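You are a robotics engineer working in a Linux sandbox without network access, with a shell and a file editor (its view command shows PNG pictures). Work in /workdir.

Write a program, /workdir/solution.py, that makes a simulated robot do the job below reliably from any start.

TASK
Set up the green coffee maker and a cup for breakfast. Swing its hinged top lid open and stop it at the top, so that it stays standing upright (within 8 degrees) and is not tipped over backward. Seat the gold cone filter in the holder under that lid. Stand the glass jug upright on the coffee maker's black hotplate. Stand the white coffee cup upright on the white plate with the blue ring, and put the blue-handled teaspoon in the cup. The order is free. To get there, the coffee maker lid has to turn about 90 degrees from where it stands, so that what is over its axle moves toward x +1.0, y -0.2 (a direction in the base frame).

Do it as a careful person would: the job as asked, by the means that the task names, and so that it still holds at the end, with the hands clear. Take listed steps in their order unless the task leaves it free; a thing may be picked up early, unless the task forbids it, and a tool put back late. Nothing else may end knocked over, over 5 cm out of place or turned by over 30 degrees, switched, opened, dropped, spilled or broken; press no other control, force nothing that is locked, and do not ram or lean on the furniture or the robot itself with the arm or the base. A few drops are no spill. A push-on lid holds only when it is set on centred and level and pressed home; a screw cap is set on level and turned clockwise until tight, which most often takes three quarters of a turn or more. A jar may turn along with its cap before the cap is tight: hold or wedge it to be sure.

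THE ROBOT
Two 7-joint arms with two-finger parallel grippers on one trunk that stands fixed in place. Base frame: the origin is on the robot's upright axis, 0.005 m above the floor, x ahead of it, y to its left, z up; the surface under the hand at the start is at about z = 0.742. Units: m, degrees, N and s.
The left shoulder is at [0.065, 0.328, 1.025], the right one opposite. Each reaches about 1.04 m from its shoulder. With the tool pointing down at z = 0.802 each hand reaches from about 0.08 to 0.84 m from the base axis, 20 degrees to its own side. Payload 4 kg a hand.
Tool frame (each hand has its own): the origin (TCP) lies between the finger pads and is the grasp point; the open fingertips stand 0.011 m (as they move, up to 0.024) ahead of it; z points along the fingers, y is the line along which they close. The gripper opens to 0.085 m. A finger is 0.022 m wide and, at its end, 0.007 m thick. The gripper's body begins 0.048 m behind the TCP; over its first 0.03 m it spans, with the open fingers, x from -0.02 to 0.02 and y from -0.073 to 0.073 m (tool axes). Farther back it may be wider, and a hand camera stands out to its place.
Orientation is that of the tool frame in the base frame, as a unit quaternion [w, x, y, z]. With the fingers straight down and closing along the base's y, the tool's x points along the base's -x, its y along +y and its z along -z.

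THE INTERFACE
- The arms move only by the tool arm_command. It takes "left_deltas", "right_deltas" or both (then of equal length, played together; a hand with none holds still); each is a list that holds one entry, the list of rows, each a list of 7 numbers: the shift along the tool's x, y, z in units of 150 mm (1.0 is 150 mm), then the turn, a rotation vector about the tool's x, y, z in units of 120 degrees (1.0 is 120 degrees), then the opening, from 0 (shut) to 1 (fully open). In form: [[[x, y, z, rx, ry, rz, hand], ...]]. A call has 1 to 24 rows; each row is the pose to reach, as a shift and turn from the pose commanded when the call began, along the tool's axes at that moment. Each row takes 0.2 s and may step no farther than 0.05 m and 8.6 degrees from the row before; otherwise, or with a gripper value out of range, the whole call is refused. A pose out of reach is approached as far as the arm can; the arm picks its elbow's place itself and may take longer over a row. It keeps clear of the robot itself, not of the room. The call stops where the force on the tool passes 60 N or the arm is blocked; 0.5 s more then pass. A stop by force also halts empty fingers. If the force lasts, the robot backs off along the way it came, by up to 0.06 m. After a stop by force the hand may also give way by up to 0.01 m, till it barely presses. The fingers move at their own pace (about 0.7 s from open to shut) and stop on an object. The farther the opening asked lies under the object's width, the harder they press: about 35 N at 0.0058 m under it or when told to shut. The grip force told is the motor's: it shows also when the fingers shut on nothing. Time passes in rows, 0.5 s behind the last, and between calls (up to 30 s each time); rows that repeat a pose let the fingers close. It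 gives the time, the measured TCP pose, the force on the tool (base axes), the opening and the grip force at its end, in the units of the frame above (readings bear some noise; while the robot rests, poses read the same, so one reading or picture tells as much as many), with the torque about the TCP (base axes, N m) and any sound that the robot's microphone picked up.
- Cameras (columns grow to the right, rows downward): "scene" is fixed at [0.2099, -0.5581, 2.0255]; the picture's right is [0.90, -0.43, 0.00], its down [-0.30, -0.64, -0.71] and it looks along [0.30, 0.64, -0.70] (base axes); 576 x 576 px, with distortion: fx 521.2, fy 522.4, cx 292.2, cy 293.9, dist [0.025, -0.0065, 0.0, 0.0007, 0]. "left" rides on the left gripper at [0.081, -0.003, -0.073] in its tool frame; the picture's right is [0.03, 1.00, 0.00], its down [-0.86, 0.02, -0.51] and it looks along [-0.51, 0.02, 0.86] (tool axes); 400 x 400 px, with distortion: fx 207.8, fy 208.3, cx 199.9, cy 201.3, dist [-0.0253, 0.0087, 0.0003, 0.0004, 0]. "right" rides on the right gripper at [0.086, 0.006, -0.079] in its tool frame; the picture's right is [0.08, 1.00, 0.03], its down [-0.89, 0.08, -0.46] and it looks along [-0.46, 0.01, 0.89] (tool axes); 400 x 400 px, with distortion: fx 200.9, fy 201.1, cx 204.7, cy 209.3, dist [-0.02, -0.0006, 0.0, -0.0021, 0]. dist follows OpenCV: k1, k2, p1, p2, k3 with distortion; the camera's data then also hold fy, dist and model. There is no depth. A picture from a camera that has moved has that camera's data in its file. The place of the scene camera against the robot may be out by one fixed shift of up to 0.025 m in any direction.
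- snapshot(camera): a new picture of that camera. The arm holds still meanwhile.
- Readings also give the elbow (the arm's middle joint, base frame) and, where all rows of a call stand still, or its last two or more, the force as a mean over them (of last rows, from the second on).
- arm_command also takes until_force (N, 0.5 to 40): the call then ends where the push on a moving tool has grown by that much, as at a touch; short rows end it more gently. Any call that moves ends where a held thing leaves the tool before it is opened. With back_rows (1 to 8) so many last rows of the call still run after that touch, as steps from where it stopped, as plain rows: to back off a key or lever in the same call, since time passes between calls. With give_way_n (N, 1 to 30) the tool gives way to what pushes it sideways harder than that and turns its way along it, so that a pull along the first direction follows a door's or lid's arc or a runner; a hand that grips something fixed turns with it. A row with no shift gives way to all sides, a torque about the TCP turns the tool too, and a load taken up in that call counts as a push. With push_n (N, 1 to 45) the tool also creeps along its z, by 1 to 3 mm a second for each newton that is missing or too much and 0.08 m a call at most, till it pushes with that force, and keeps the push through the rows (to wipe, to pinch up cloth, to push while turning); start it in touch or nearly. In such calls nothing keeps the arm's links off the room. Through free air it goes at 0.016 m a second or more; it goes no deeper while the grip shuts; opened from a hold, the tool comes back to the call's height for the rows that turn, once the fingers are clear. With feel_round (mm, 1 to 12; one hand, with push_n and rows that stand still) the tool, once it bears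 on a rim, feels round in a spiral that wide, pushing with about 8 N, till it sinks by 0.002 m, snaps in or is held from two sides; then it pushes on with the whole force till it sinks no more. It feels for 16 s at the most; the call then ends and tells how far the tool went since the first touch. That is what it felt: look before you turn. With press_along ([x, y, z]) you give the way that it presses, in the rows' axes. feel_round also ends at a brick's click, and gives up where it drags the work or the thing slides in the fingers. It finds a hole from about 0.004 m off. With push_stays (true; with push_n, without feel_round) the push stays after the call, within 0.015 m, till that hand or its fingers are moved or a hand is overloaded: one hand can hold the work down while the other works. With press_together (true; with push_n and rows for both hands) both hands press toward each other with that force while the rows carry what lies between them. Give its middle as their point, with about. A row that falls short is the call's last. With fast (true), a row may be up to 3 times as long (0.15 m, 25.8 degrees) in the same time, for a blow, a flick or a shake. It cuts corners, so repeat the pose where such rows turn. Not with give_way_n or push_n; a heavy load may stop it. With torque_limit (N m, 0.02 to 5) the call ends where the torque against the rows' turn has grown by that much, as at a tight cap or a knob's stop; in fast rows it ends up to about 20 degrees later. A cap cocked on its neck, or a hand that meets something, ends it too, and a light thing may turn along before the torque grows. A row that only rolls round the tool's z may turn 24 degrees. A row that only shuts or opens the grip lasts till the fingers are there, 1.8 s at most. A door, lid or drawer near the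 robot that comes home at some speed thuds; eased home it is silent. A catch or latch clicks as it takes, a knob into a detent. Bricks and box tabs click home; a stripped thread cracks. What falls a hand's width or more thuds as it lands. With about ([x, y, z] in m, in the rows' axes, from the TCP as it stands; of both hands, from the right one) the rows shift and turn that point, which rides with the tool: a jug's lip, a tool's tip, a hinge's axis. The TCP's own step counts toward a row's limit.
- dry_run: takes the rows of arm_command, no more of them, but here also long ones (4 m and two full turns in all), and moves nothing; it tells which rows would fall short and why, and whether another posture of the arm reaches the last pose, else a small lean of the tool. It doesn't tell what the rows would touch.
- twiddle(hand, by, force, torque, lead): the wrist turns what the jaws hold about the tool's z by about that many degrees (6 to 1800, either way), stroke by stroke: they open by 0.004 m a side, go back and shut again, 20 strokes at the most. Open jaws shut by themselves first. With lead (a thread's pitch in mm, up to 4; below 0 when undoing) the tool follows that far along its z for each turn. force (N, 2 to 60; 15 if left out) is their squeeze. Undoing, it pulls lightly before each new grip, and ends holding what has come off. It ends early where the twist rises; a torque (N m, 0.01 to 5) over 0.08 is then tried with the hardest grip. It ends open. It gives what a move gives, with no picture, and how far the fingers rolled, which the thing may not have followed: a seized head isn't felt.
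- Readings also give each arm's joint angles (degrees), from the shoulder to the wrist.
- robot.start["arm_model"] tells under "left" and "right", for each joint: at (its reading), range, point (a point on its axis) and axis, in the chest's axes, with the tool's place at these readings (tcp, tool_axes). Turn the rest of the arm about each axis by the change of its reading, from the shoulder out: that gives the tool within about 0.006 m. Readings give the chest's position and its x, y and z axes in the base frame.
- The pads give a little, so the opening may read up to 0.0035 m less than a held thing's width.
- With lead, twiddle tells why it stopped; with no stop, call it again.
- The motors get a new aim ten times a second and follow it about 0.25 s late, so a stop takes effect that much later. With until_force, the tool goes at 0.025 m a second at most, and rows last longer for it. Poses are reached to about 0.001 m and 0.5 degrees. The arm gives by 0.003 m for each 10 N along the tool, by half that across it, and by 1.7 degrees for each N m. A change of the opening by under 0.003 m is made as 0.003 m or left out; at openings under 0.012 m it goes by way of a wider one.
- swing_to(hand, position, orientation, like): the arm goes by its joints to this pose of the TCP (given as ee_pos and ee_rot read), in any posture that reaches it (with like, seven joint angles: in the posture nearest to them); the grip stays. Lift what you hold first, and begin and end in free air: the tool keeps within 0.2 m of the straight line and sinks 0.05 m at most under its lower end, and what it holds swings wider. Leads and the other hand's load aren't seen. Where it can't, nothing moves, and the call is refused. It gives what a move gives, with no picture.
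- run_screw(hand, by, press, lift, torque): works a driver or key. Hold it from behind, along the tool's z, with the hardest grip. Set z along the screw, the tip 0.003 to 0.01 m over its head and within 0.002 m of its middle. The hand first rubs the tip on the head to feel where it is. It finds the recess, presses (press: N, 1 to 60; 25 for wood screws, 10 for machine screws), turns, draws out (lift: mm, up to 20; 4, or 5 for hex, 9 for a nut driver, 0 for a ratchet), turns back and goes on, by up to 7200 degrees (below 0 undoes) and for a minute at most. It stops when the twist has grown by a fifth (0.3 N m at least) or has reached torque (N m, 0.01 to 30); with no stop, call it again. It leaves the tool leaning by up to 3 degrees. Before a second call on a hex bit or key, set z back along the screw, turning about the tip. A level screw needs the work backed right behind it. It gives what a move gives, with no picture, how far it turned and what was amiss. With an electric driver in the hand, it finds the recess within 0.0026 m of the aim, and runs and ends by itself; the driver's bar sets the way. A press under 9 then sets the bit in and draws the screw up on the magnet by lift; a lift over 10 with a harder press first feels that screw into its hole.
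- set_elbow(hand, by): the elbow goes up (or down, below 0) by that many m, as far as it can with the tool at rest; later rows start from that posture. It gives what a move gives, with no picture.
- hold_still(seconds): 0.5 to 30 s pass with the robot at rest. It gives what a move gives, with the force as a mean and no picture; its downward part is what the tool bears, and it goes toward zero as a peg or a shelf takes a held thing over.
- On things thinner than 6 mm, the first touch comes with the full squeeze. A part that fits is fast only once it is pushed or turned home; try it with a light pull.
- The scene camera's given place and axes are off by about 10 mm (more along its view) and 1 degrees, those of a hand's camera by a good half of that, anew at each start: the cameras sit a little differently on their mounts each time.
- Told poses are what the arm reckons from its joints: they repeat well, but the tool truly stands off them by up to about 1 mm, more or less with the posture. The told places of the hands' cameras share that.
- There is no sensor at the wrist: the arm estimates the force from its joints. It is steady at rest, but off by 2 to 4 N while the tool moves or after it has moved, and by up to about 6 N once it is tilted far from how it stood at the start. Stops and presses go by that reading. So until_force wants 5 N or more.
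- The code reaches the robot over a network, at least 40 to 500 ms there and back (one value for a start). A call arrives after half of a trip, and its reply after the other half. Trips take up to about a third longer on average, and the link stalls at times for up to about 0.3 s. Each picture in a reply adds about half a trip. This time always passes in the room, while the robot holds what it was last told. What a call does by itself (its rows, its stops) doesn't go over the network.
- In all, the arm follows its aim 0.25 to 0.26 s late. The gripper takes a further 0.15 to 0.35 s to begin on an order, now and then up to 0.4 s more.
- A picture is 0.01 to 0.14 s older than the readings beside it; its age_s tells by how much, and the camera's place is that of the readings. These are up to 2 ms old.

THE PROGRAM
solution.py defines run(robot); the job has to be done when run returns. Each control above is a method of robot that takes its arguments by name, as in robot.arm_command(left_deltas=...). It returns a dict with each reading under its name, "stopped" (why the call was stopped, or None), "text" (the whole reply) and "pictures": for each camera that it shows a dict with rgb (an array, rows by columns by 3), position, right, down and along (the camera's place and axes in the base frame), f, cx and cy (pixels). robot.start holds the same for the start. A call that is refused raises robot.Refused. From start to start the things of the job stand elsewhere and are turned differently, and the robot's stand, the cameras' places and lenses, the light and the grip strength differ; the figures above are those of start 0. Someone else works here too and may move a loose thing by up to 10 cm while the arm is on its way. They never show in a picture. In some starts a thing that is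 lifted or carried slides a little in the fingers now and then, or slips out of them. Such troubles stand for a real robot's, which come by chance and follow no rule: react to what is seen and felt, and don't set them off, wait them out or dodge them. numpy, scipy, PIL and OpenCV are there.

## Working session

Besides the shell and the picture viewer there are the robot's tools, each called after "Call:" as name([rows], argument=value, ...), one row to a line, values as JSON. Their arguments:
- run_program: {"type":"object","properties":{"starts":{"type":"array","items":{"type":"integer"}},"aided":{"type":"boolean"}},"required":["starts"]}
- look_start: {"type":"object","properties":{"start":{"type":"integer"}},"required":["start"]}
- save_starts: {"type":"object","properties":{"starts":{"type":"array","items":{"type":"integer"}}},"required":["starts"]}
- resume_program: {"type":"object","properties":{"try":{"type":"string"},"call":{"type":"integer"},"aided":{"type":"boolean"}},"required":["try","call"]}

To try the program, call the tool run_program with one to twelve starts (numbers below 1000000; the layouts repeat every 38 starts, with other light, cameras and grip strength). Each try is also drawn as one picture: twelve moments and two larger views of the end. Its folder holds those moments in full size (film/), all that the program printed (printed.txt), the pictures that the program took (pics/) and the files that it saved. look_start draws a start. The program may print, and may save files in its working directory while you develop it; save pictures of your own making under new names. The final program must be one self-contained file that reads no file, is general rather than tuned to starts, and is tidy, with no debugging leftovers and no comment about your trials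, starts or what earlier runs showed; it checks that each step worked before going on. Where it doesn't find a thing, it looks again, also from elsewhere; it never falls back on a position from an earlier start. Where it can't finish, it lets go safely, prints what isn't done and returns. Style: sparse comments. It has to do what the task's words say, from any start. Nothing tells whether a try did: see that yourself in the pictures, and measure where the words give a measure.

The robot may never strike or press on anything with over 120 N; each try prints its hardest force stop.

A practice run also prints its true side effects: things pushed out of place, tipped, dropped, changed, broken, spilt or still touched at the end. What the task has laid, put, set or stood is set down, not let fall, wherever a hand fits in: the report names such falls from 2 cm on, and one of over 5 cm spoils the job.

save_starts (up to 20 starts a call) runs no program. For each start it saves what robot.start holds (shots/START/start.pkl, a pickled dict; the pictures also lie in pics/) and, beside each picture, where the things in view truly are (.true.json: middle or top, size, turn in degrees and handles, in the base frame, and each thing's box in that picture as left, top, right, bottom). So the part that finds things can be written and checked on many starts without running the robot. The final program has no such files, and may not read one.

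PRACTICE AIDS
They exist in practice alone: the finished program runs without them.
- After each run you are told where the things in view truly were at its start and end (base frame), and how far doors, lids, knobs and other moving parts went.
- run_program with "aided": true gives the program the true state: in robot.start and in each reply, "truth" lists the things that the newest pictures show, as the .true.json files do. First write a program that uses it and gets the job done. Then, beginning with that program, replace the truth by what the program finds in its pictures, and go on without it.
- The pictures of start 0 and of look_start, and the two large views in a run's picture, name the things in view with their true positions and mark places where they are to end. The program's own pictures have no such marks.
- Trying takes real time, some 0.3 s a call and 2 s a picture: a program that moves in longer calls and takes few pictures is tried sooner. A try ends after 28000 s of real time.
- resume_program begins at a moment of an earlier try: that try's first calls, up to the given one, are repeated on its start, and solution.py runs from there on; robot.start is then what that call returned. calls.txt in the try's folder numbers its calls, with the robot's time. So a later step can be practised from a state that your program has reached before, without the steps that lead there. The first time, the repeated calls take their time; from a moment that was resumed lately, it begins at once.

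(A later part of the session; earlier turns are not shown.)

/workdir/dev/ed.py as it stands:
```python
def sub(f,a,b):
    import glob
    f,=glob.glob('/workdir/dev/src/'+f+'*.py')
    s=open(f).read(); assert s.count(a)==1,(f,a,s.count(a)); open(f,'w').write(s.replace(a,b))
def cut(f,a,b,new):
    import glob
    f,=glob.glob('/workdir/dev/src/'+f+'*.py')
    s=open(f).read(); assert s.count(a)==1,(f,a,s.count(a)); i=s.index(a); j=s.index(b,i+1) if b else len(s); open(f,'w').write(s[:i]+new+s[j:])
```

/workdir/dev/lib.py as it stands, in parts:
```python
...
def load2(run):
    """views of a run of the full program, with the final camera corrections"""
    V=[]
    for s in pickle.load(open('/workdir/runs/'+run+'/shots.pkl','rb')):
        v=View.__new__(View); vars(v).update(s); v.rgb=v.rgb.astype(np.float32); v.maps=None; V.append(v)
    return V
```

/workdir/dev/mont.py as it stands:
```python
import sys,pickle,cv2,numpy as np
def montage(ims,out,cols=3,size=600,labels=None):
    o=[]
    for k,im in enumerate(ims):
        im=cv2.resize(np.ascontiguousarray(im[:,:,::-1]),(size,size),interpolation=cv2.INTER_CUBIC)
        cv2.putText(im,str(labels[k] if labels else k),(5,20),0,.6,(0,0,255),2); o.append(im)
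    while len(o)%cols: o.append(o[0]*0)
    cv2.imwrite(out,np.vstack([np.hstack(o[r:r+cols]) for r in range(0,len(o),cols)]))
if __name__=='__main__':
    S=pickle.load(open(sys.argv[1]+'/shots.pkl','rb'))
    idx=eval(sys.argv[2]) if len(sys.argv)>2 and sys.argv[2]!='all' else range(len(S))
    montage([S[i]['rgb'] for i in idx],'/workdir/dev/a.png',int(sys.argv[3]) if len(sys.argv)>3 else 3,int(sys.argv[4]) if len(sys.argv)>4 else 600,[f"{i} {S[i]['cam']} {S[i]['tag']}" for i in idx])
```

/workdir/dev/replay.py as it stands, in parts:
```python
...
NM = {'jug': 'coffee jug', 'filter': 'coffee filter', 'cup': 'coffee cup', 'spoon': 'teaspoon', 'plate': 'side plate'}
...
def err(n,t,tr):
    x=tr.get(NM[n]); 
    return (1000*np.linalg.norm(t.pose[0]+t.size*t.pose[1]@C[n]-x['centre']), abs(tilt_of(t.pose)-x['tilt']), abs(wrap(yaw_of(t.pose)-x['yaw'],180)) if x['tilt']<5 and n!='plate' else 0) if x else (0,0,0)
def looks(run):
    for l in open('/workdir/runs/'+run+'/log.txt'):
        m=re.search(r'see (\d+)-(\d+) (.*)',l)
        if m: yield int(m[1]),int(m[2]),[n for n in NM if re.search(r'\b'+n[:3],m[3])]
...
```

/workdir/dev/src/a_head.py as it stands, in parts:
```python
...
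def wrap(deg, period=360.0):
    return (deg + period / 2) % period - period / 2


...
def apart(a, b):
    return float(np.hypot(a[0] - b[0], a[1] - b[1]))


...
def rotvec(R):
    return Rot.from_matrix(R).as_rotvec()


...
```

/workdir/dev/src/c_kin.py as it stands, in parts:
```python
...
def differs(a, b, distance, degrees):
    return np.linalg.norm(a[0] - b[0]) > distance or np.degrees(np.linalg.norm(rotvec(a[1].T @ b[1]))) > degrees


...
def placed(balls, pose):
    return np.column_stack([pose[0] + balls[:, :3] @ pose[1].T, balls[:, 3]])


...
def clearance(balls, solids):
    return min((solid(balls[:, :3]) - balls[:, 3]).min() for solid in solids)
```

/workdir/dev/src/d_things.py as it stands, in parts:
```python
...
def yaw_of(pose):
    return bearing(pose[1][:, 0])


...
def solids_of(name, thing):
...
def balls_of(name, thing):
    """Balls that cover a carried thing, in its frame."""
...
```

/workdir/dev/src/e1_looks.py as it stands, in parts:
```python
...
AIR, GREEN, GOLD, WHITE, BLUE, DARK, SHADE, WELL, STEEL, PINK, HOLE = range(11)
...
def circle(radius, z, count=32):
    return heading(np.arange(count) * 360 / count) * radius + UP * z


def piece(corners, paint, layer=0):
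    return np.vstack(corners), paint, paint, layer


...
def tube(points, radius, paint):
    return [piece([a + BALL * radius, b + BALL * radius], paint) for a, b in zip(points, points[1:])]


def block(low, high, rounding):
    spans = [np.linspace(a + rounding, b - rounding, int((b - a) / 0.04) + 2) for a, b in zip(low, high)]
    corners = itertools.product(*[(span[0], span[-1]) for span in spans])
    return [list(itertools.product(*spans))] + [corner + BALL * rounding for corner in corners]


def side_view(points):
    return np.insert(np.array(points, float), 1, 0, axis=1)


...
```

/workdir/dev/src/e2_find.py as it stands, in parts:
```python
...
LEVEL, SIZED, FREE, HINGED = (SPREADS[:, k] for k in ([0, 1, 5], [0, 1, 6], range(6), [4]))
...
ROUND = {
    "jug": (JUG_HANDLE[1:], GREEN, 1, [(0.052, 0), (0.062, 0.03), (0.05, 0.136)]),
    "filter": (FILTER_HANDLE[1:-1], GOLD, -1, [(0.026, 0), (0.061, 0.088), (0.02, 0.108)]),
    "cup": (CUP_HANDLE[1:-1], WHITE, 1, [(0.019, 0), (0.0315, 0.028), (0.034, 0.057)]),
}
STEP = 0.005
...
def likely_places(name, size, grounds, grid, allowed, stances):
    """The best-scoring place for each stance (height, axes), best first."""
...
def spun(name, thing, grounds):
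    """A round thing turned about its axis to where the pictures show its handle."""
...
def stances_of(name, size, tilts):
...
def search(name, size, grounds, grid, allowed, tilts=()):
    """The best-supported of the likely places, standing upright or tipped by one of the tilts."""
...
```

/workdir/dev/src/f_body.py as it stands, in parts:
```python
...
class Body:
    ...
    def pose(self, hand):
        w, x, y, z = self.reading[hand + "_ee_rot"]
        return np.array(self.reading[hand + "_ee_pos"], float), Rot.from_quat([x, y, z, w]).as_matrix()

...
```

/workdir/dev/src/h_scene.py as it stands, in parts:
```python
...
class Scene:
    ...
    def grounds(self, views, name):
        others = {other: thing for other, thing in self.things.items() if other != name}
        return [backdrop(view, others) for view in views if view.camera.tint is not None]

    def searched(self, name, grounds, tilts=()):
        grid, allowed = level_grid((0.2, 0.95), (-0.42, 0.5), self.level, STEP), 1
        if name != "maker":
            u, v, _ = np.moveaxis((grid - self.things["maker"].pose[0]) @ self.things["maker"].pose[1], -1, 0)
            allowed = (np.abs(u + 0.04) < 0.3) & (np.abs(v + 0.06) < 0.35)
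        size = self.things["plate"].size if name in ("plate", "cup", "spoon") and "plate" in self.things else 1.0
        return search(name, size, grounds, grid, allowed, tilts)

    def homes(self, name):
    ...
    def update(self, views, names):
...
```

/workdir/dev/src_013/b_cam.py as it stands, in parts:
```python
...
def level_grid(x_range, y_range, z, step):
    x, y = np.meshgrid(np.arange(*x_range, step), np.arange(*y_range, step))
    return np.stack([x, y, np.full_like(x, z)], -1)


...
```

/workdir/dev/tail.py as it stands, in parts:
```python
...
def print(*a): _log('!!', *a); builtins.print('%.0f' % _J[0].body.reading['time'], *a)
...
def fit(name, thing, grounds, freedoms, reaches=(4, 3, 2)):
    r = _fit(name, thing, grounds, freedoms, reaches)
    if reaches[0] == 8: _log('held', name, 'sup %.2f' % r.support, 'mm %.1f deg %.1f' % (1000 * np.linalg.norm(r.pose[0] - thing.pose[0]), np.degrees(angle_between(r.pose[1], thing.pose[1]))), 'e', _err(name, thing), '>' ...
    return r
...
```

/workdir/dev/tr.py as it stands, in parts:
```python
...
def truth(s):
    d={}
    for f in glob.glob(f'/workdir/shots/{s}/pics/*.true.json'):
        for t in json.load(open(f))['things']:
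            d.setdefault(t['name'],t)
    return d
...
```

View /workdir/runs/018_start85/film.png

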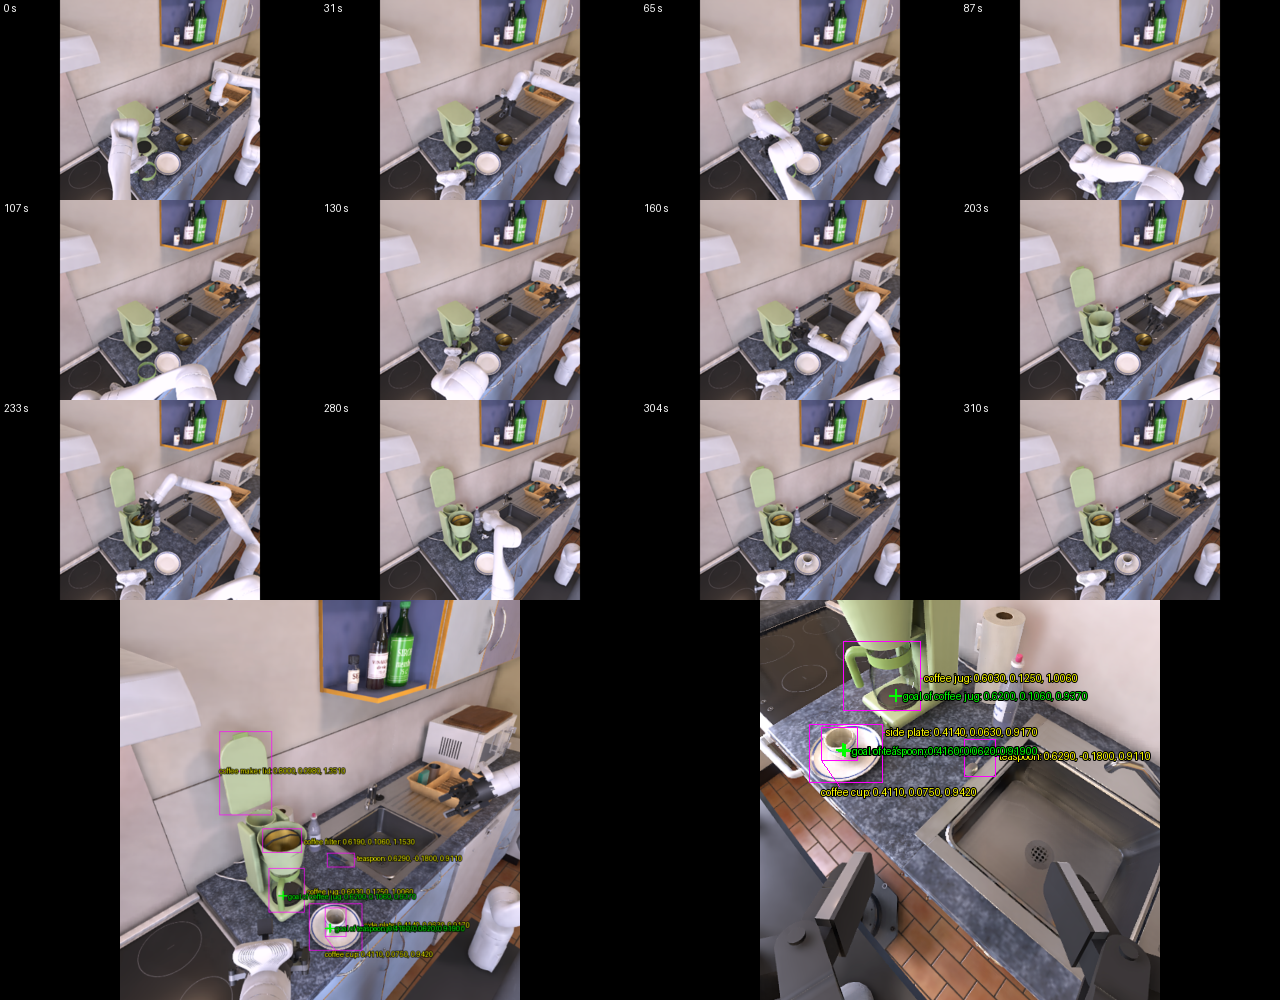

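```bash
cd /workdir/dev && grep ' see ' ../runs/018_start85/log.txt | sed 's/mak.*cup/cup/' | cut -c1-100; cat sh.py; cat src/e1_looks.py src/e2_find.py
```

```text
  11.5 see 0-5 mak 0.70 e3 0.4s
  44.4 see 0-10 mak 0.71 e1 0.7s
  44.4 see 0-10 bot 0.91 e rol 0.77 e pla 0.91 e0 jug 0.89 e1 fil 0.77 e1 cup 0.85 e1 spo 0.91 e68 m
  65.0 see 11-13 cup 0.71 e2 spo 0.71 e67 0.6s
  68.3 see 14-16 cup 0.71 e2 spo 0.68 e68 0.5s
  71.1 see 17-19 cup 0.72 e2 spo 0.71 e67 0.5s
  79.9 see 20-22 cup 0.73 e2 spo 0.69 e66 0.4s
  99.2 see 23-25 cup 0.77 e2 spo 0.78 e67 0.6s
 109.0 see 26-28 cup 0.71 e1 spo 0.78 e67 0.6s
 112.5 see 29-31 cup 0.72 e2 spo 0.77 e67 0.6s
 115.2 see 32-34 cup 0.72 e1 spo 0.80 e66 0.6s
 122.8 see 35-37 cup 0.76 e1 spo 0.77 e66 0.5s
 141.3 see 38-40 cup 0.77 e2 spo 0.77 e66 0.6s
 194.0 see 43-45 cup 0.79 e1 spo 0.77 e67 0.6s
 202.8 see 46-48 cup 0.75 e1 spo 0.82 e68 0.6s
 206.1 see 49-51 cup 0.68 e1 spo 0.72 e67 0.6s
 209.0 see 52-54 cup 0.68 e1 spo 0.73 e66 0.6s
 220.2 see 55-57 cup 0.74 e1 spo 0.69 e67 0.4s
 241.3 see 58-60 cup 0.76 e1 spo 0.78 e67 0.6s
 252.2 see 61-63 cup 0.73 e2 spo 0.44 e66 1.6s
 262.9 see 64-66 cup 0.78 e1 spo 0.65 e65 0.6s
 274.1 see 67-69 cup 0.92 e1 spo 0.77 e67 0.5s
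 277.3 see 70-72 cup 0.88 e1 spo 0.75 e67 0.5s
 279.9 see 73-75 cup 0.82 e1 spo 0.75 e66 1.1s
 288.3 see 76-78 mak 0.63 e1 pla 0.93 e0 jug 0.66 e2 fil 0.61 e2 spo 0.63 e67 0.4s
 300.5 see 79-81 cup 0.66 e2 spo 0.75 e67 0.6s
 300.5 see 82-84 cup 0.65 e2 spo 0.75 e67 0.5s
 300.5 see 85-87 cup 0.67 e2 spo 0.74 e68 0.5s
 300.5 see 88-90 cup 0.63 e2 spo 0.75 e68 0.5s
# sh.py name size run:a-b ...  overlays of the logged fits
from lib import *
import sys
ims=[];lab=[];name=sys.argv[1];size=int(sys.argv[2])
for arg in sys.argv[3:]:
    run,r=arg.split(':'); a,b=map(int,r.split('-')); V=load2(run)
    vs=V[a:b+1]; th=vs[-1].things; s=Scene(); s.things=th; s.level=vs[-1].level
    for g in s.grounds(vs,name): ims.append(show(g,name,th[name],size)); lab.append('%s %d'%(run[-2:],g.view.number))
montage(ims,'a.png',max(3,1500//size//3*3),size,lab)


# ---------------------------------------------------------------- looks of the things
# A look is a list of convex pieces: (corners, paint, paint from behind, layer). Pieces of layer 0
# hide what is behind them; those of other layers lie flat and are painted first, in their order.

AIR, GREEN, GOLD, WHITE, BLUE, DARK, SHADE, WELL, STEEL, PINK, HOLE = range(11)
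BALL = np.array([unit(v) for v in itertools.product((-1, -0.4, 0.4, 1), repeat=3) if max(map(abs, v)) == 1])


def circle(radius, z, count=32):
    return heading(np.arange(count) * 360 / count) * radius + UP * z


def piece(corners, paint, layer=0):
    return np.vstack(corners), paint, paint, layer


def lathe(profile, outside, inside):
    rings = [circle(r, z, 24) for r, z in profile]
    return [(np.array([low[k - 1], low[k], high[k], high[k - 1]]), outside, inside, 0)
            for low, high in zip(rings, rings[1:]) for k in range(24)]


def tube(points, radius, paint):
    return [piece([a + BALL * radius, b + BALL * radius], paint) for a, b in zip(points, points[1:])]


def block(low, high, rounding):
    spans = [np.linspace(a + rounding, b - rounding, int((b - a) / 0.04) + 2) for a, b in zip(low, high)]
    corners = itertools.product(*[(span[0], span[-1]) for span in spans])
    return [list(itertools.product(*spans))] + [corner + BALL * rounding for corner in corners]


def side_view(points):
    return np.insert(np.array(points, float), 1, 0, axis=1)


def look(*pieces):
    corners, outside, inside, layers = zip(*pieces)
    counts = [len(c) for c in corners]
    return Thing(corners=np.vstack(corners), ends=np.cumsum(counts), owner=np.repeat(np.arange(len(pieces)), counts),
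                 middles=np.array([c.mean(0) for c in corners]), outside=outside, inside=inside, layers=np.array(layers))


JUG_HANDLE = side_view([(0.061, 0.125), (0.075, 0.129), (0.089, 0.123), (0.097, 0.106), (0.098, 0.085), (0.097, 0.065), (0.097, 0.046)])
CUP_HANDLE = side_view([(0.037, 0.046), (0.044, 0.047), (0.051, 0.046), (0.058, 0.036), (0.053, 0.022), (0.033, 0.017)])
FILTER_HANDLE = side_view([(-0.057, 0.09), (-0.043, 0.098), (-0.03, 0.1055), (-0.018, 0.1055),
                           (0.018, 0.1055), (0.03, 0.1055), (0.043, 0.098), (0.057, 0.09)])
LOOKS = {
    "maker": look(piece(block((-0.076, -0.08, 0.002), (0.18, 0.08, 0.029), 0.011), GREEN, 1), piece([circle(0.055, 0.032)], DARK, 2),
                  piece(block((0.07, -0.075, 0.02), (0.162, 0.075, HOLDER_TOP), 0.008), GREEN),
                  *lathe([(0.062, 0.19), (0.073, 0.253), (0.082, HOLDER_TOP)], GREEN, GREEN)),
    "lid": look(piece([circle(0.083, z) - HINGE - [0.003, 0, 0] for z in (0.307, 0.318)] + block((-0.18, -0.079, -0.004), (-0.004, 0.079, 0.009), 0.006), GREEN),
                piece(block((-0.28, -0.025, -0.004), (-0.26, 0.025, 0.004), 0.002), GREEN)),
    "jug": look(*lathe([(0.05, 0.11), (0.052, 0.1365), (0.049, 0.1365)], GREEN, GREEN), *tube(JUG_HANDLE, 0.012, GREEN)),
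    "filter": look(*lathe([(0, 0), (0.025, 0), (0.05, 0.07), (0.057, 0.091)], GOLD, GOLD),
                   *lathe([(0.062, 0.086), (0.0625, 0.0895), (0.057, 0.091)], DARK, DARK), *tube(FILTER_HANDLE, 0.0037, DARK)),
    "cup": look(*lathe([(0, 0.005), (0.0156, 0.005)], WHITE, WELL), *lathe([(0.0156, 0.005), (0.018, 0)], WHITE, SHADE),
                *lathe([(0.018, 0), (0.0275, 0.016), (0.031, 0.03), (0.035, 0.056), (0.0305, 0.057)], WHITE, SHADE),
                *tube(CUP_HANDLE, 0.0042, WHITE)),
    "plate": look(piece([circle(0.092, 0.0205), circle(0.092, 0.0185), circle(0.05, 0)], WHITE, 1),
                  piece([circle(0.086, 0.019)], BLUE, 2), piece([circle(0.0795, 0.0178)], WHITE, 3)),
    "spoon": look(piece(block((-0.069, -0.0065, 0.0005), (-0.001, 0.0065, 0.006), 0.002), BLUE),
                  piece([circle(1, 0.008) * [0.0215, 0.0147, 1] + [0.047, 0, 0], circle(0.007, 0) + [0.048, 0, 0]], STEEL)),
    "roll": look(piece([circle(0.052, 0), circle(0.052, 0.215)], WHITE)),
    "bottle": look(piece([circle(0.033, 0), circle(0.033, 0.11), circle(0.01, 0.192)], BLUE)),
}


def sketch(view, name, thing, origin, zoom, shape):
    """The number (from 1) of the piece seen at each pixel, and the pieces' paints and distances."""
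    model, (p, R) = LOOKS[name], thing.pose
    pixels = (view.project(p + thing.size * model.corners @ R.T) - origin) * zoom
    distances = view.depth(p + thing.size * model.middles @ R.T)
    outlines = np.split(np.round(pixels * 8).astype(np.int32), model.ends[:-1])
    numbers, paints = np.zeros(shape, np.uint8), np.zeros(len(outlines) + 1, np.uint8)
    for k in np.lexsort((-distances, model.layers, model.layers == 0)):
        if distances[k] > 0.03:
            cv2.fillConvexPoly(numbers, cv2.convexHull(outlines[k]), int(k + 1), shift=3)
            paints[k + 1] = model.outside[k] if cv2.contourArea(outlines[k][:4], True) < 0 else model.inside[k]
    return numbers, paints, np.append(9.0, np.where(model.layers, 9.0, distances))


# ---------------------------------------------------------------- finding the things
# Each freedom of a fit is a column of likely shifts, turns and growth in the thing's frame.

SPREADS = np.diag([0.004] * 3 + [0.08] * 3 + [0.02])
LEVEL, SIZED, FREE, HINGED = (SPREADS[:, k] for k in ([0, 1, 5], [0, 1, 6], range(6), [4]))


def sliding(grip):
    """The freedoms of a thing between the fingers: mainly it swivels about the line between them."""
    p, R = grip
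    return np.column_stack([0.08 * np.array([*np.cross(p, R[:, 1]), *R[:, 1], 0]), 0.05 * FREE])


def ramp(x, low, high):
    return np.clip((x - low) / (high - low), 0, 1)


def paint_maps(view):
    """For each paint, how much of each pixel it covers; the map of AIR holds the shading."""
    if view.maps is None:
        r, g, b = cv2.split((np.log(blur(view.rgb, 0.7) + 8) - view.camera.tint).astype(np.float32))
        light, warm, lime = (r + g + b) / 3, r - b, g - (r + b) / 2

        def cover(colour, least):
            amount = np.maximum(colour, 0) * np.exp(light)
            return amount / np.maximum(cv2.dilate(amount, np.ones((5, 5))), least * np.exp(light))

        green = ramp(lime - 0.22 * warm, 0.02, 0.07) * ramp(warm, 0.95, 0.7)
        gold = ramp(warm, 0.3, 0.7) * ramp(lime, 0.03, 0.1) * (1 - green)
        pale = ramp(warm, 0.02, 0.13) * ramp(warm, 0.8, 0.55) * (1 - green)
        view.maps = {AIR: 2 * light + 3 * lime, GREEN: cover(green * (lime - 0.15 * warm), 0.1), GOLD: cover(gold * (warm - 0.2), 0.6),
                     WHITE: pale * ramp(light, 0, 0.8), BLUE: ramp(warm, -0.05, -0.3), STEEL: pale * ramp(light, -0.4, 0.2),
                     DARK: pale * ramp(light, 0.3, -0.2), HOLE: ramp(warm, 0.1, 0.3) * ramp(light, 0.4, -0.1) * (1 - green),
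                     PINK: ramp(lime, -0.1, -0.25) * ramp(warm, 0.1, 0.3), SHADE: -light, WELL: -3 * light}
    return view.maps


def backdrop(view, things):
    """Paint and distance of the known things at each pixel."""
    painted, distance = np.zeros_like(view.clear), np.full(view.clear.shape, 9.0, np.float32)
    for name, thing in things.items():
        numbers, paints, distances = sketch(view, name, thing, 0, 1, painted.shape)
        nearer = (numbers > 0) & (distances[numbers] <= distance)
        painted[nearer], distance[nearer] = paints[numbers[nearer]], distances[numbers[nearer]]
    return Thing(view=view, painted=painted, distance=cv2.erode(distance * view.clear, np.ones((5, 5)), borderValue=0))


def outline(ground, name, thing):
    """Visible edge points of a thing: pixels, outward normals, depths and the paints on both sides."""
    view, model = ground.view, LOOKS[name]
    corners = thing.pose[0] + thing.size * model.corners @ thing.pose[1].T
    pixels, last = view.project(corners), np.array(view.clear.shape[::-1]) - 1
    low, high = np.clip(pixels.min(0), 0, last) - 4, np.clip(pixels.max(0), 0, last) + 4
    zoom = float(np.clip(300 / (high - low).max(), 1.5, 5))
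    numbers, paints, _ = sketch(view, name, thing, low, zoom, ((high - low) * zoom).astype(int)[::-1])
    spots, tangents = [np.zeros((0, 2), int)], [np.zeros((0, 2))]
    for paint in set(paints) - {AIR}:
        for line in cv2.findContours((paints[numbers] == paint).astype(np.uint8), cv2.RETR_LIST, cv2.CHAIN_APPROX_NONE)[0]:
            if len(line) > 8 * zoom:
                spots.append(line[::int(2.5 * zoom), 0])
                tangents.append((np.roll(line, -5, 0) - np.roll(line, 5, 0))[::int(2.5 * zoom), 0])
    spots, normals = np.vstack(spots), np.vstack(tangents)[:, ::-1] * [-1, 1]
    normals /= np.linalg.norm(normals, axis=1, keepdims=True) + 1e-9
    own = pick(numbers, spots)
    inner, outer = paints[own], paints[pick(numbers, spots + 2.5 * normals)]
    spots = spots / zoom + low
    nearest = cKDTree(np.column_stack([pixels, 1e4 * model.owner])).query(np.column_stack([spots, 1e4 * (own - 1.0)]))[1]
    depths = view.depth(corners)[nearest]
    keep = (outer < inner) & (depths > 0.04) & (pick(ground.distance, spots) > depths)
    outer = np.where(outer == AIR, pick(ground.painted, spots + 2 * normals), outer)
    keep &= (inner != WHITE) | (outer != WHITE)
    return [part[keep] for part in (spots, normals, depths, inner, outer)]


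def pick(image, pixels):
    x, y = np.round(pixels).astype(int).T
    return image[np.clip(y, 0, image.shape[0] - 1), np.clip(x, 0, image.shape[1] - 1)]


def edge_matches(ground, name, thing, reach):
    """Rows of: how far off the picture's edge lies, how distinct it is, and how each freedom moves the outline."""
    view, (p, R) = ground.view, thing.pose
    spots, normals, depths, inner, outer = outline(ground, name, thing)
    if len(spots) < 6:
        return np.zeros((0, 9))
    play = 0.8 + 0.001 * view.focal[0] / np.median(depths)
    steps = np.arange(-int(2 * reach * play) - 8, int(2 * reach * play) + 9) / 2
    lines = (spots[:, None] + normals[:, None] * steps[:, None]).astype(np.float32)
    drops = np.zeros((len(spots), len(steps) - 4))
    for paint, image in paint_maps(view).items():
        profile = cv2.remap(image, lines, None, cv2.INTER_LINEAR, borderMode=cv2.BORDER_REPLICATE)
        drop = profile[:, :-4] - profile[:, 4:]
        if paint == AIR:
            drops += np.tanh(np.abs(drop)) * 0.7 * (inner == outer)[:, None]
        else:
            drops += drop * (1.0 * (inner == paint) - (outer == paint))[:, None]
    drops = drops[:, 6:-6] - np.clip(np.minimum(drops[:, :-12], drops[:, 12:]), 0, None)
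    rows, steps = np.arange(len(spots)), steps[8:-8]
    crests = drops[:, 1:-1] * (drops[:, 1:-1] >= np.maximum(drops[:, :-2], drops[:, 2:]))
    best = (crests / (1 + (steps[1:-1] / (reach * play)) ** 2)).argmax(1) + 1
    offsets = steps[best] + np.clip(peak_offset(*(drops[rows, best + k] for k in (-1, 0, 1))), -1, 1) / 2
    arms = view.place + view.rays(spots) * depths[:, None] - p
    motions = [*R.T, *(np.cross(axis, arms) for axis in R.T), arms]
    slopes = [((view.project(p + arms + 1e-4 * motion) - view.project(p + arms)) * normals).sum(1) / 1e-4 for motion in motions]
    return np.column_stack([offsets / play, ramp(crests[rows, best - 1], 0.08, 0.3), np.transpose(slopes) / play])


def fit(name, thing, grounds, freedoms, reaches=(4, 3, 2)):
    """The thing moved onto the pictures' edges; its support is the share of its outline that they bear out."""
    thing, gone = Thing(pose=thing.pose, size=thing.size), np.zeros(freedoms.shape[1])
    for reach in (*reaches, 2):
        rows = np.vstack([edge_matches(ground, name, thing, reach) for ground in grounds])
        offsets, distinct, slopes, step = rows[:, 0], rows[:, 1], rows[:, 2:] @ freedoms, 0 * gone
        for scale in (reach, reach / 2, reach / 3, reach / 4):
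            weighted = slopes.T * distinct / (1 + ((offsets - slopes @ step) / scale) ** 2)
            step = np.linalg.solve(weighted @ slopes + np.eye(len(step)), weighted @ offsets - gone)
        gone, change = gone + step, freedoms @ step
        thing.pose = compose(thing.pose, (change[:3], cv2.Rodrigues(change[3:6])[0]))
        thing.size *= 1 + change[6]
    thing.seen = len(rows)
    thing.support = (distinct * ramp(np.abs(offsets - slopes @ step), 1.2, 0.6)).sum() / (len(rows) + 10)
    return thing


def marks(points, paint, weight):
    return [(np.array(point, float), paint, weight / len(points)) for point in points]


# Points of each thing with the paint that they show (or, weighted below zero, do not show).
MARKS = {
    "maker": marks([(u, v, z) for u, z in ((-0.065, 0.02), (0.17, 0.02), (0.17, 0.3)) for v in (-0.07, 0.07)], GREEN, 0.4)
    + marks([*circle(0.068, 0.03, 8), *circle(0.055, 0.195, 8), *circle(0.074, 0.3, 8)], GREEN, 0.6) + marks(circle(0.047, 0.03, 8), GREEN, -0.4),
    "plate": marks([*circle(0.07, 0.018, 16), *circle(0.04, 0.01, 6)], WHITE, 1) + marks(circle(0.105, 0.02, 16), WHITE, -0.7),
    "jug": marks([*circle(0.05, 0.116, 16), *circle(0.05, 0.13, 16)], GREEN, 1) + marks(circle(0.025, 0.123, 6), GREEN, -0.3),
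    "filter": marks([*circle(0.045, 0.075, 12), *circle(0.02, 0.008, 6)], GOLD, 1),
    "cup": marks([*circle(0.028, 0.052, 10), *circle(0.02, 0.015, 6)], STEEL, 0.5) + marks(circle(0.031, 0.054, 10), WHITE, 0.5)
    + marks([*circle(0.046, 0.05, 12), *circle(0.04, 0.005, 12)], STEEL, -0.6),
    "spoon": marks(side_view([(x, 0.005) for x in np.linspace(-0.063, -0.005, 8)]), BLUE, 0.75)
    + marks(side_view([(0.038, 0.005), (0.048, 0.005), (0.058, 0.005)]), STEEL, 0.25)
    + marks([(x, y, 0.005) for x in (-0.055, -0.035, -0.015) for y in (-0.016, 0.016)], BLUE, -0.6),
    "roll": marks(circle(0.037, 0.215, 10), WHITE, 0.5) + marks(circle(0.008, 0.215, 4), HOLE, 0.5),
    "bottle": marks([(0, 0, 0.185)], PINK, 1),
}
# Of round things: points on what sticks out, the paint that tells it, and the corners (radius, height) they rest on.
ROUND = {
    "jug": (JUG_HANDLE[1:], GREEN, 1, [(0.052, 0), (0.062, 0.03), (0.05, 0.136)]),
    "filter": (FILTER_HANDLE[1:-1], GOLD, -1, [(0.026, 0), (0.061, 0.088), (0.02, 0.108)]),
    "cup": (CUP_HANDLE[1:-1], WHITE, 1, [(0.019, 0), (0.0315, 0.028), (0.034, 0.057)]),
}
STEP = 0.005


def covered(ground, paint):
    """Where a known thing shows this paint or one like it."""
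    alike = (WHITE, SHADE, STEEL) if paint in (WHITE, STEEL) else paint
    return cv2.dilate(np.isin(ground.painted, alike).astype(np.float32), np.ones((3, 3)))


def likely_places(name, size, grounds, grid, allowed, stances):
    """The best-scoring place for each stance (height, axes), best first."""
    weights = []
    for ground in grounds:
        hidden = cv2.dilate((ground.painted != AIR).astype(np.float32), np.ones((3, 3)))
        weights.append({paint: 1 - hidden * np.maximum(covered(ground, paint), 1 - image)
                        for paint, image in paint_maps(ground.view).items() if any(paint == mark[1] for mark in MARKS[name])})

    @functools.cache
    def evidence(paint, storey):
        total = np.zeros((*grid.shape[:2], 2))
        for ground, weight in zip(grounds, weights):
            image = np.dstack([paint_maps(ground.view)[paint] * weight[paint], weight[paint]]).astype(np.float32)
            seen, clear = ground.view.sample(grid + UP * storey * STEP, image)
            total += seen * clear[..., None]
        return np.pad(total[..., 0] / (total[..., 1] + 0.5), 60)

    found = []
    for height, R in stances:
        score = np.zeros(grid.shape[:2])
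        for point, paint, weight in MARKS[name]:
            column, row, storey = np.round((size * R @ point + UP * height) / STEP).astype(int) + [60, 60, 0]
            score += weight * evidence(paint, storey)[row:row + grid.shape[0], column:column + grid.shape[1]]
        _, best, _, (column, row) = cv2.minMaxLoc(score * allowed)
        found.append(Thing(pose=(grid[row, column] + UP * height, R), size=size, score=best))
    return sorted(found, key=lambda thing: -thing.score)


def spun(name, thing, grounds):
    """A round thing turned about its axis to where the pictures show its handle."""
    points, paint, sign, _ = ROUND[name]
    turns = np.array([thing.pose[1] @ turn(UP, angle) for angle in range(0, 360, 2)])
    places = thing.pose[0] + thing.size * np.einsum("aij,kj->aki", turns, points)
    ridge, side = np.zeros(len(turns)), 7 if name == "filter" else 9
    for ground in grounds:
        view = ground.view
        seen = (view.sample(places, ground.distance)[0] > view.depth(places)) & (view.sample(places, covered(ground, paint))[0] == 0)
        shown = sign * view.sample(places, paint_maps(view)[paint])[0]
        beside = np.maximum(np.roll(shown, side, 0), np.roll(shown, -side, 0))
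        ridge += ((np.maximum(shown - beside, 0) + 0.3 * (shown - shown.mean(0))) * seen).sum(1)
    return Thing(pose=(thing.pose[0], turns[ridge.argmax()]), size=thing.size)


def stances_of(name, size, tilts):
    if name in ("maker", "spoon"):
        return [(0.0, turn(UP, yaw)) for yaw in (range(-40, 41, 4) if name == "maker" else range(0, 360, 6))]
    stances = [(0.0, np.eye(3))]
    for tilt in tilts:
        height = size * max(r * np.sin(np.radians(tilt)) - z * np.cos(np.radians(tilt)) for r, z in ROUND[name][3])
        stances += [(height, turn(UP, azimuth) @ turn([0, 1, 0], tilt)) for azimuth in range(0, 360, 15)]
    return stances


def search(name, size, grounds, grid, allowed, tilts=()):
    """The best-supported of the likely places, standing upright or tipped by one of the tilts."""
    candidates = []
    for place in likely_places(name, size, grounds, grid, allowed, stances_of(name, size, tilts)):
        if len(candidates) < 5 and all(differs(place.pose, other.pose, 0.02, 25) for other in candidates):
            candidates.append(place)
    if name in ("roll", "bottle"):
        return Thing(**vars(candidates[0]), support=candidates[0].score, seen=99)
    found = []
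    for place in candidates:
        if place.score > 0.7 * candidates[0].score or not found:
            freedoms = SIZED if name == "plate" else FREE if tilts else LEVEL
            thing = fit(name, spun(name, place, grounds) if name in ROUND else place, grounds, freedoms, (6, 4, 3))
            found.append(fit(name, spun(name, thing, grounds), grounds, freedoms) if name in ROUND else thing)
            found[-1].score = place.score
    return max(found, key=lambda thing: thing.support + thing.score)
```

```bash
cd /workdir/dev && export OMP_NUM_THREADS=1 OPENBLAS_NUM_THREADS=1 && python sh.py spoon 300 018_start85:0-10 && cat > t15.py <<'E'
from lib import *
import sys
def cands(run,show=True):
    V=load2(run); k=[v.number for v in V if hasattr(v,'things')][1]; vs=V[:k+1]
    s=Scene(); s.things=dict(vs[-1].things); s.level=vs[-1].level; G=s.grounds(vs,'spoon')
    grid=level_grid((0.2, 0.95), (-0.42, 0.5), s.level, STEP)
    u, v, _ = np.moveaxis((grid - s.things["maker"].pose[0]) @ s.things["maker"].pose[1], -1, 0); allowed = (np.abs(u + 0.04) < 0.3) & (np.abs(v + 0.06) < 0.35)
    t=vs[-1].truth['teaspoon']; size=s.things['plate'].size
    P=likely_places('spoon',size,G,grid,allowed,stances_of('spoon',size,()))
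    out=[]
    for flip in (0,180):
        p=next(p for p in P if abs(wrap(yaw_of(p.pose)-t['yaw']-flip))<15); f=fit('spoon',p,G,LEVEL,(6,4,3))
        out.append('%.2f %.2f e%.0f'%(p.score,f.support,1000*apart(f.pose[0],t['centre'])))
    print(run,out,flush=True)
for r in sys.argv[1:]: cands(os.path.basename(r))
E
python t15.py ../runs/018_start*
```

```text
018_start76 ['0.87 0.87 e2', '0.64 0.53 e66']
018_start77 ['0.89 0.93 e3', '0.69 0.74 e72']
018_start78 ['0.87 0.88 e1', '0.90 0.58 e65']
018_start79 ['0.86 0.80 e1', '0.64 0.49 e73']
018_start80 ['0.85 0.81 e2', '0.68 0.50 e66']
018_start81 ['0.89 0.90 e0', '0.86 0.48 e79']
018_start82 ['0.85 0.87 e1', '0.69 0.64 e74']
018_start83 ['0.82 0.81 e1', '0.75 0.56 e71']
018_start84 ['0.89 0.91 e0', '0.68 0.61 e71']
018_start85 ['0.87 0.77 e1', '0.78 0.91 e68']
018_start86 ['0.84 0.75 e1', '0.65 0.53 e67']
018_start87 ['0.83 0.81 e2', '0.64 0.58 e68']
```

View /workdir/dev/a.png

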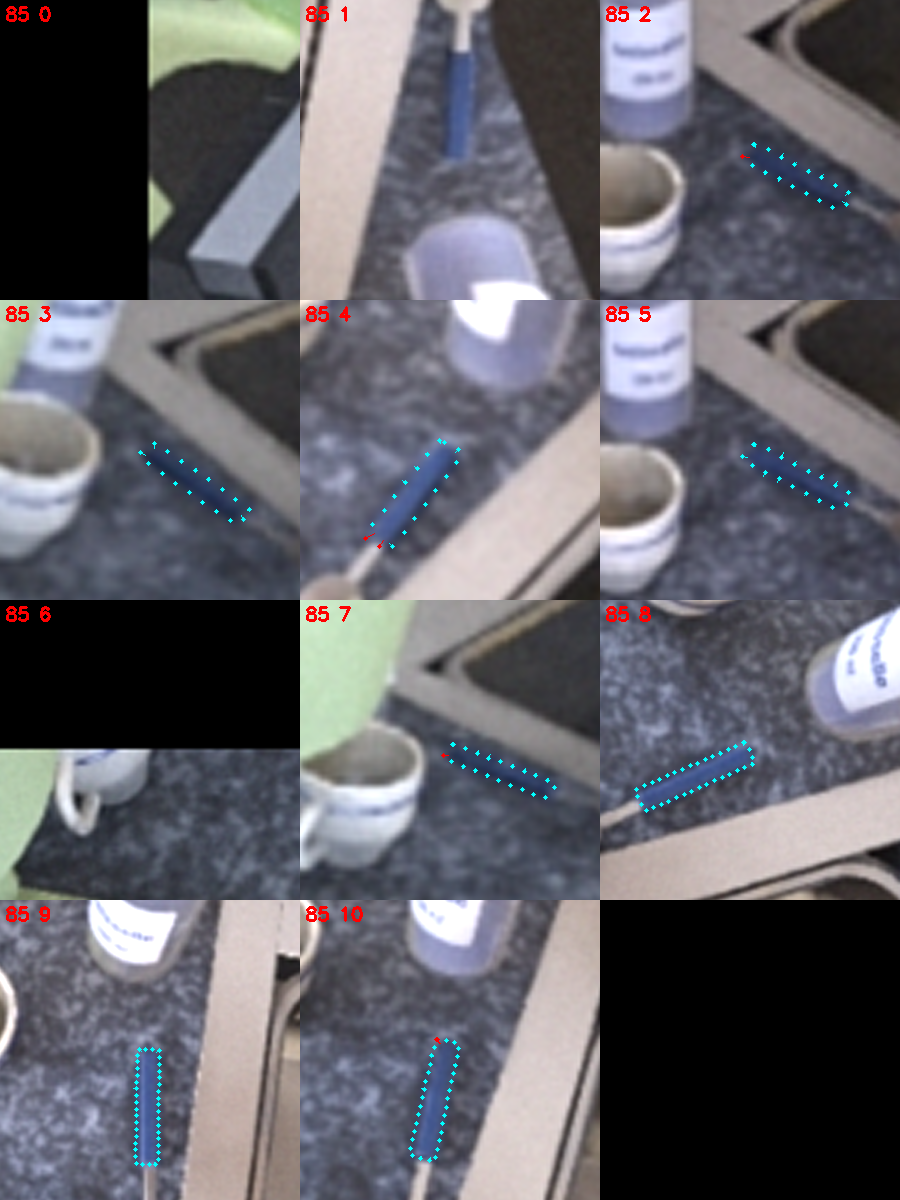

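```bash
cd /workdir/dev && export OMP_NUM_THREADS=1 OPENBLAS_NUM_THREADS=1 && python - <<'E'
from ed import *
sub('e1','''0.002), BLUE),
                  piece([circle(1, 0.008)''','''0.002), BLUE), *tube(side_view([(0.002, 0.0035), (0.028, 0.0045)]), 0.0022, STEEL),
                  piece([circle(1, 0.008)''')
E
(python t15.py ../runs/018_start* ../runs/012_start* > a.txt 2>&1 & python t15.py ../runs/01[3456]_start* > b.txt 2>&1; wait); cat a.txt b.txt; python sh.py spoon 300 018_start84:8-10 018_start86:8-10
```

```text
018_start76 ['0.87 0.83 e1', '0.64 0.48 e66']
018_start77 ['0.89 0.92 e3', '0.69 0.66 e72']
018_start78 ['0.87 0.86 e1', '0.90 0.51 e65']
018_start79 ['0.86 0.81 e1', '0.64 0.42 e73']
018_start80 ['0.85 0.83 e2', '0.68 0.44 e66']
018_start81 ['0.89 0.88 e1', '0.86 0.50 e64']
018_start82 ['0.85 0.85 e1', '0.69 0.56 e74']
018_start83 ['0.82 0.80 e1', '0.75 0.47 e71']
018_start84 ['0.89 0.91 e0', '0.68 0.52 e71']
018_start85 ['0.87 0.76 e1', '0.78 0.76 e67']
018_start86 ['0.84 0.73 e0', '0.65 0.45 e67']
018_start87 ['0.83 0.78 e2', '0.64 0.52 e68']
012_start10 ['0.73 0.61 e2', '0.53 0.36 e67']
012_start5 ['0.80 0.86 e1', '0.84 0.42 e69']
013_start10 ['0.73 0.63 e2', '0.53 0.37 e68']
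013_start12 ['0.88 0.77 e1', '0.70 0.78 e67']
013_start13 ['0.89 0.88 e1', '0.84 0.28 e74']
013_start16 ['0.86 0.79 e1', '0.83 0.51 e64']
013_start20 ['0.83 0.80 e1', '0.61 0.40 e71']
013_start27 ['0.87 0.87 e2', '0.72 0.61 e68']
013_start3 ['0.90 0.83 e1', '0.67 0.46 e73']
013_start35 ['0.76 0.86 e2', '0.60 0.48 e65']
014_start24 ['0.89 0.86 e1', '0.67 0.49 e72']
014_start3 ['0.90 0.83 e1', '0.67 0.45 e73']
014_start49 ['0.81 0.84 e2', '0.61 0.53 e69']
014_start66 ['0.89 0.92 e0', '0.68 0.53 e68']
015_start15 ['0.87 0.89 e1', '0.65 0.45 e66']
015_start17 ['0.89 0.90 e1', '0.71 0.52 e72']
015_start19 ['0.89 0.84 e1', '0.81 0.39 e67']
015_start22 ['0.88 0.87 e3', '0.74 0.25 e66']
Traceback (most recent call last):
  File "/workdir/dev/t15.py", line 15, in <module>
    for r in sys.argv[1:]: cands(os.path.basename(r))
                           ~~~~~^^^^^^^^^^^^^^^^^^^^^
  File "/workdir/dev/t15.py", line 8, in cands
    t=vs[-1].truth['teaspoon']; size=s.things['plate'].size
                                     ~~~~~~~~^^^^^^^^^
KeyError: 'plate'
```

View /workdir/dev/a.png

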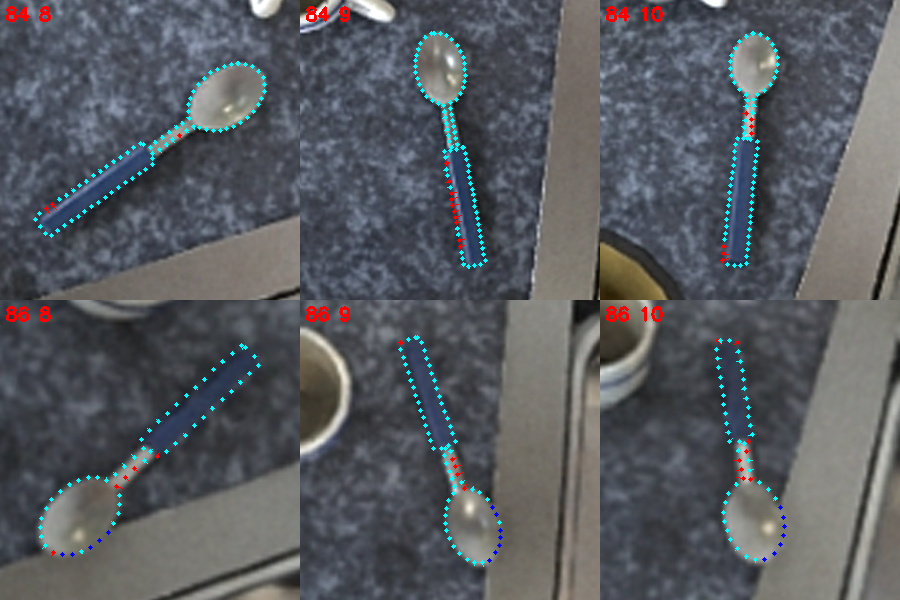

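```bash
cd /workdir/dev && export OMP_NUM_THREADS=1 OPENBLAS_NUM_THREADS=1 && grep -n "\.seen\|seen=" src/*.py | head; python - <<'E'
from ed import *
sub('e1','''0.002), BLUE), *tube(side_view([(0.002, 0.0035), (0.028, 0.0045)]), 0.0022, STEEL),
''','''0.002), BLUE),
                  piece(block((0, -0.0033, 0.002), (0.028, 0.0033, 0.005), 0.001), STEEL),
''')
cut('e2','def search(',None,'''def search(name, size, grounds, grid, allowed, tilts):
    """Fits at the likeliest places, standing upright or tipped by one of the tilts."""
    candidates = []
    for place in likely_places(name, size, grounds, grid, allowed, stances_of(name, size, tilts)):
        if len(candidates) < 5 and all(differs(place.pose, other.pose, 0.02, 25) for other in candidates):
            candidates.append(place)
    if name in ("roll", "bottle"):
        return [Thing(**vars(candidates[0]), support=candidates[0].score)]
    found = []
    for place in candidates:
        if place.score > 0.7 * candidates[0].score or not found:
            freedoms = SIZED if name == "plate" else FREE if tilts else LEVEL
            thing = fit(name, spun(name, place, grounds) if name in ROUND else place, grounds, freedoms, (6, 4, 3))
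            found.append(fit(name, spun(name, thing, grounds), grounds, freedoms) if name in ROUND else thing)
            found[-1].score = place.score
    return found
''')
sub('e2','    thing.seen = len(rows)\n','    thing.seen = len(rows)  # DEV\n')
sub('h_','''        return search(name, size, grounds, grid, allowed, tilts)
''','''        found = search(name, size, grounds, grid, allowed, tilts)
        return max(found, key=lambda thing: thing.support + thing.score - 0.25 * self.clashes(name, thing))

    def clashes(self, name, thing):
        solids = [solid for other in self.things.keys() - {name} for solid in solids_of(other, self.things[other]).values()]
        return name == "spoon" and clearance(placed(balls_of(name, thing), thing.pose), solids) < -0.015
''')
E
python t15.py ../runs/018_start8[456] ../runs/013_start1[02]; cat rp.sh replay.py
```

```text
src/e2_find.py:122:    thing.seen = len(rows)
src/e2_find.py:221:        return Thing(**vars(candidates[0]), support=candidates[0].score, seen=99)
018_start84 ['0.89 0.92 e0', '0.68 0.52 e71']
018_start85 ['0.87 0.80 e1', '0.78 0.76 e67']
018_start86 ['0.84 0.77 e0', '0.65 0.44 e67']
013_start10 ['0.73 0.65 e1', '0.53 0.36 e68']
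013_start12 ['0.88 0.79 e1', '0.70 0.77 e67']
#!/bin/bash
export OMP_NUM_THREADS=1 OPENBLAS_NUM_THREADS=1
cd /workdir/runs; m=$1; shift; L=$(eval ls -d $@); cd ../dev; echo $L | xargs -n1 -P2 python replay.py $m
# replays the logged looks; prior = the state after the previous look
from lib import *
import sys,re
NM = {'jug': 'coffee jug', 'filter': 'coffee filter', 'cup': 'coffee cup', 'spoon': 'teaspoon', 'plate': 'side plate'}
C = {'jug': (.0245, 0, .07), 'filter': (0, 0, .054), 'cup': (.0145, 0, .0285), 'spoon': (0, 0, .004), 'plate': (0, 0, .011)}
def err(n,t,tr):
    x=tr.get(NM[n]); 
    return (1000*np.linalg.norm(t.pose[0]+t.size*t.pose[1]@C[n]-x['centre']), abs(tilt_of(t.pose)-x['tilt']), abs(wrap(yaw_of(t.pose)-x['yaw'],180)) if x['tilt']<5 and n!='plate' else 0) if x else (0,0,0)
def looks(run):
    for l in open('/workdir/runs/'+run+'/log.txt'):
        m=re.search(r'see (\d+)-(\d+) (.*)',l)
        if m: yield int(m[1]),int(m[2]),[n for n in NM if re.search(r'\b'+n[:3],m[3])]
if __name__=='__main__':
  mode=sys.argv[1]
  for run in sys.argv[2:]:
    V=load2(run); prev=None; cnt=0; out=[]
    for a,b,names in looks(run):
        if b>130: break
        vs=V[a:b+1]
        if prev is not None and b>10:
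          for n in names:
            s=Scene(); s.level=vs[-1].level; s.unsure=set(); s.things={k:Thing(**vars(t)) for k,t in vs[-1].things.items()}
            s.lid_angle=float(np.degrees(rotvec(s.things['maker'].pose[1].T@s.things['lid'].pose[1])[1]))
            if mode=='moved':
                if err(n,prev[n],vs[-1].truth)[0]<8: continue
                s.things[n]=prev[n]
            elif n not in ROUND: continue
            s.update(vs,[n]); e=err(n,s.things[n],vs[-1].truth); cnt+=1
            if n in s.unsure or e[0]>6.5 or e[1]>7 or e[2]>12: out.append('%d-%d %s%s %.2f e%.0f/%.0f/%.0f'%(a,b,n,'?'*(n in s.unsure),s.last[n].support,*e))
        prev=vs[-1].things
    print(run,cnt,'; '.join(out[:8]),len(out),flush=True)
```

```bash
cd /workdir/dev && export OMP_NUM_THREADS=1 OPENBLAS_NUM_THREADS=1 && cat > t16.py <<'E'
from replay import *
name=sys.argv[1]
for run in sys.argv[2:]:
    V=load2(run); out=[]; cnt=0
    L=[l for l in looks(run) if name in l[2]]
    for a,b,names in L[:1]+L[2:40:4]:
        vs=V[a:b+1]; x=vs[-1].truth.get(NM[name])
        if not x or x['tilt']>5 or x['centre'][2]>vs[-1].level+.012: continue
        s=Scene(); s.level=vs[-1].level; s.unsure=set(); s.things={k:Thing(**vars(t)) for k,t in vs[-1].things.items() if k!=name}
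        s.lid_angle=float(np.degrees(rotvec(s.things['maker'].pose[1].T@s.things['lid'].pose[1])[1]))
        s.update(vs,[name]); e=err(name,s.last[name],vs[-1].truth); cnt+=1
        if name in s.unsure or e[0]>8: out.append('%d-%d %s %.2f e%.0f'%(a,b,'?'*(name in s.unsure),s.last[name].support,e[0]))
    print(run,cnt,'; '.join(out[:8]),len(out),flush=True)
E
cd ../runs; L=$(ls -d 01[2-8]_start*); cd ../dev; echo $L | xargs -n1 -P2 python t16.py spoon 2>&1 | grep -v '  0$'
```

```text
017_start53 11 124-126 ? 0.20 e480 1
017_start74 11 118-120 ? 0.29 e374; 130-132 ? 0.30 e374 2
```

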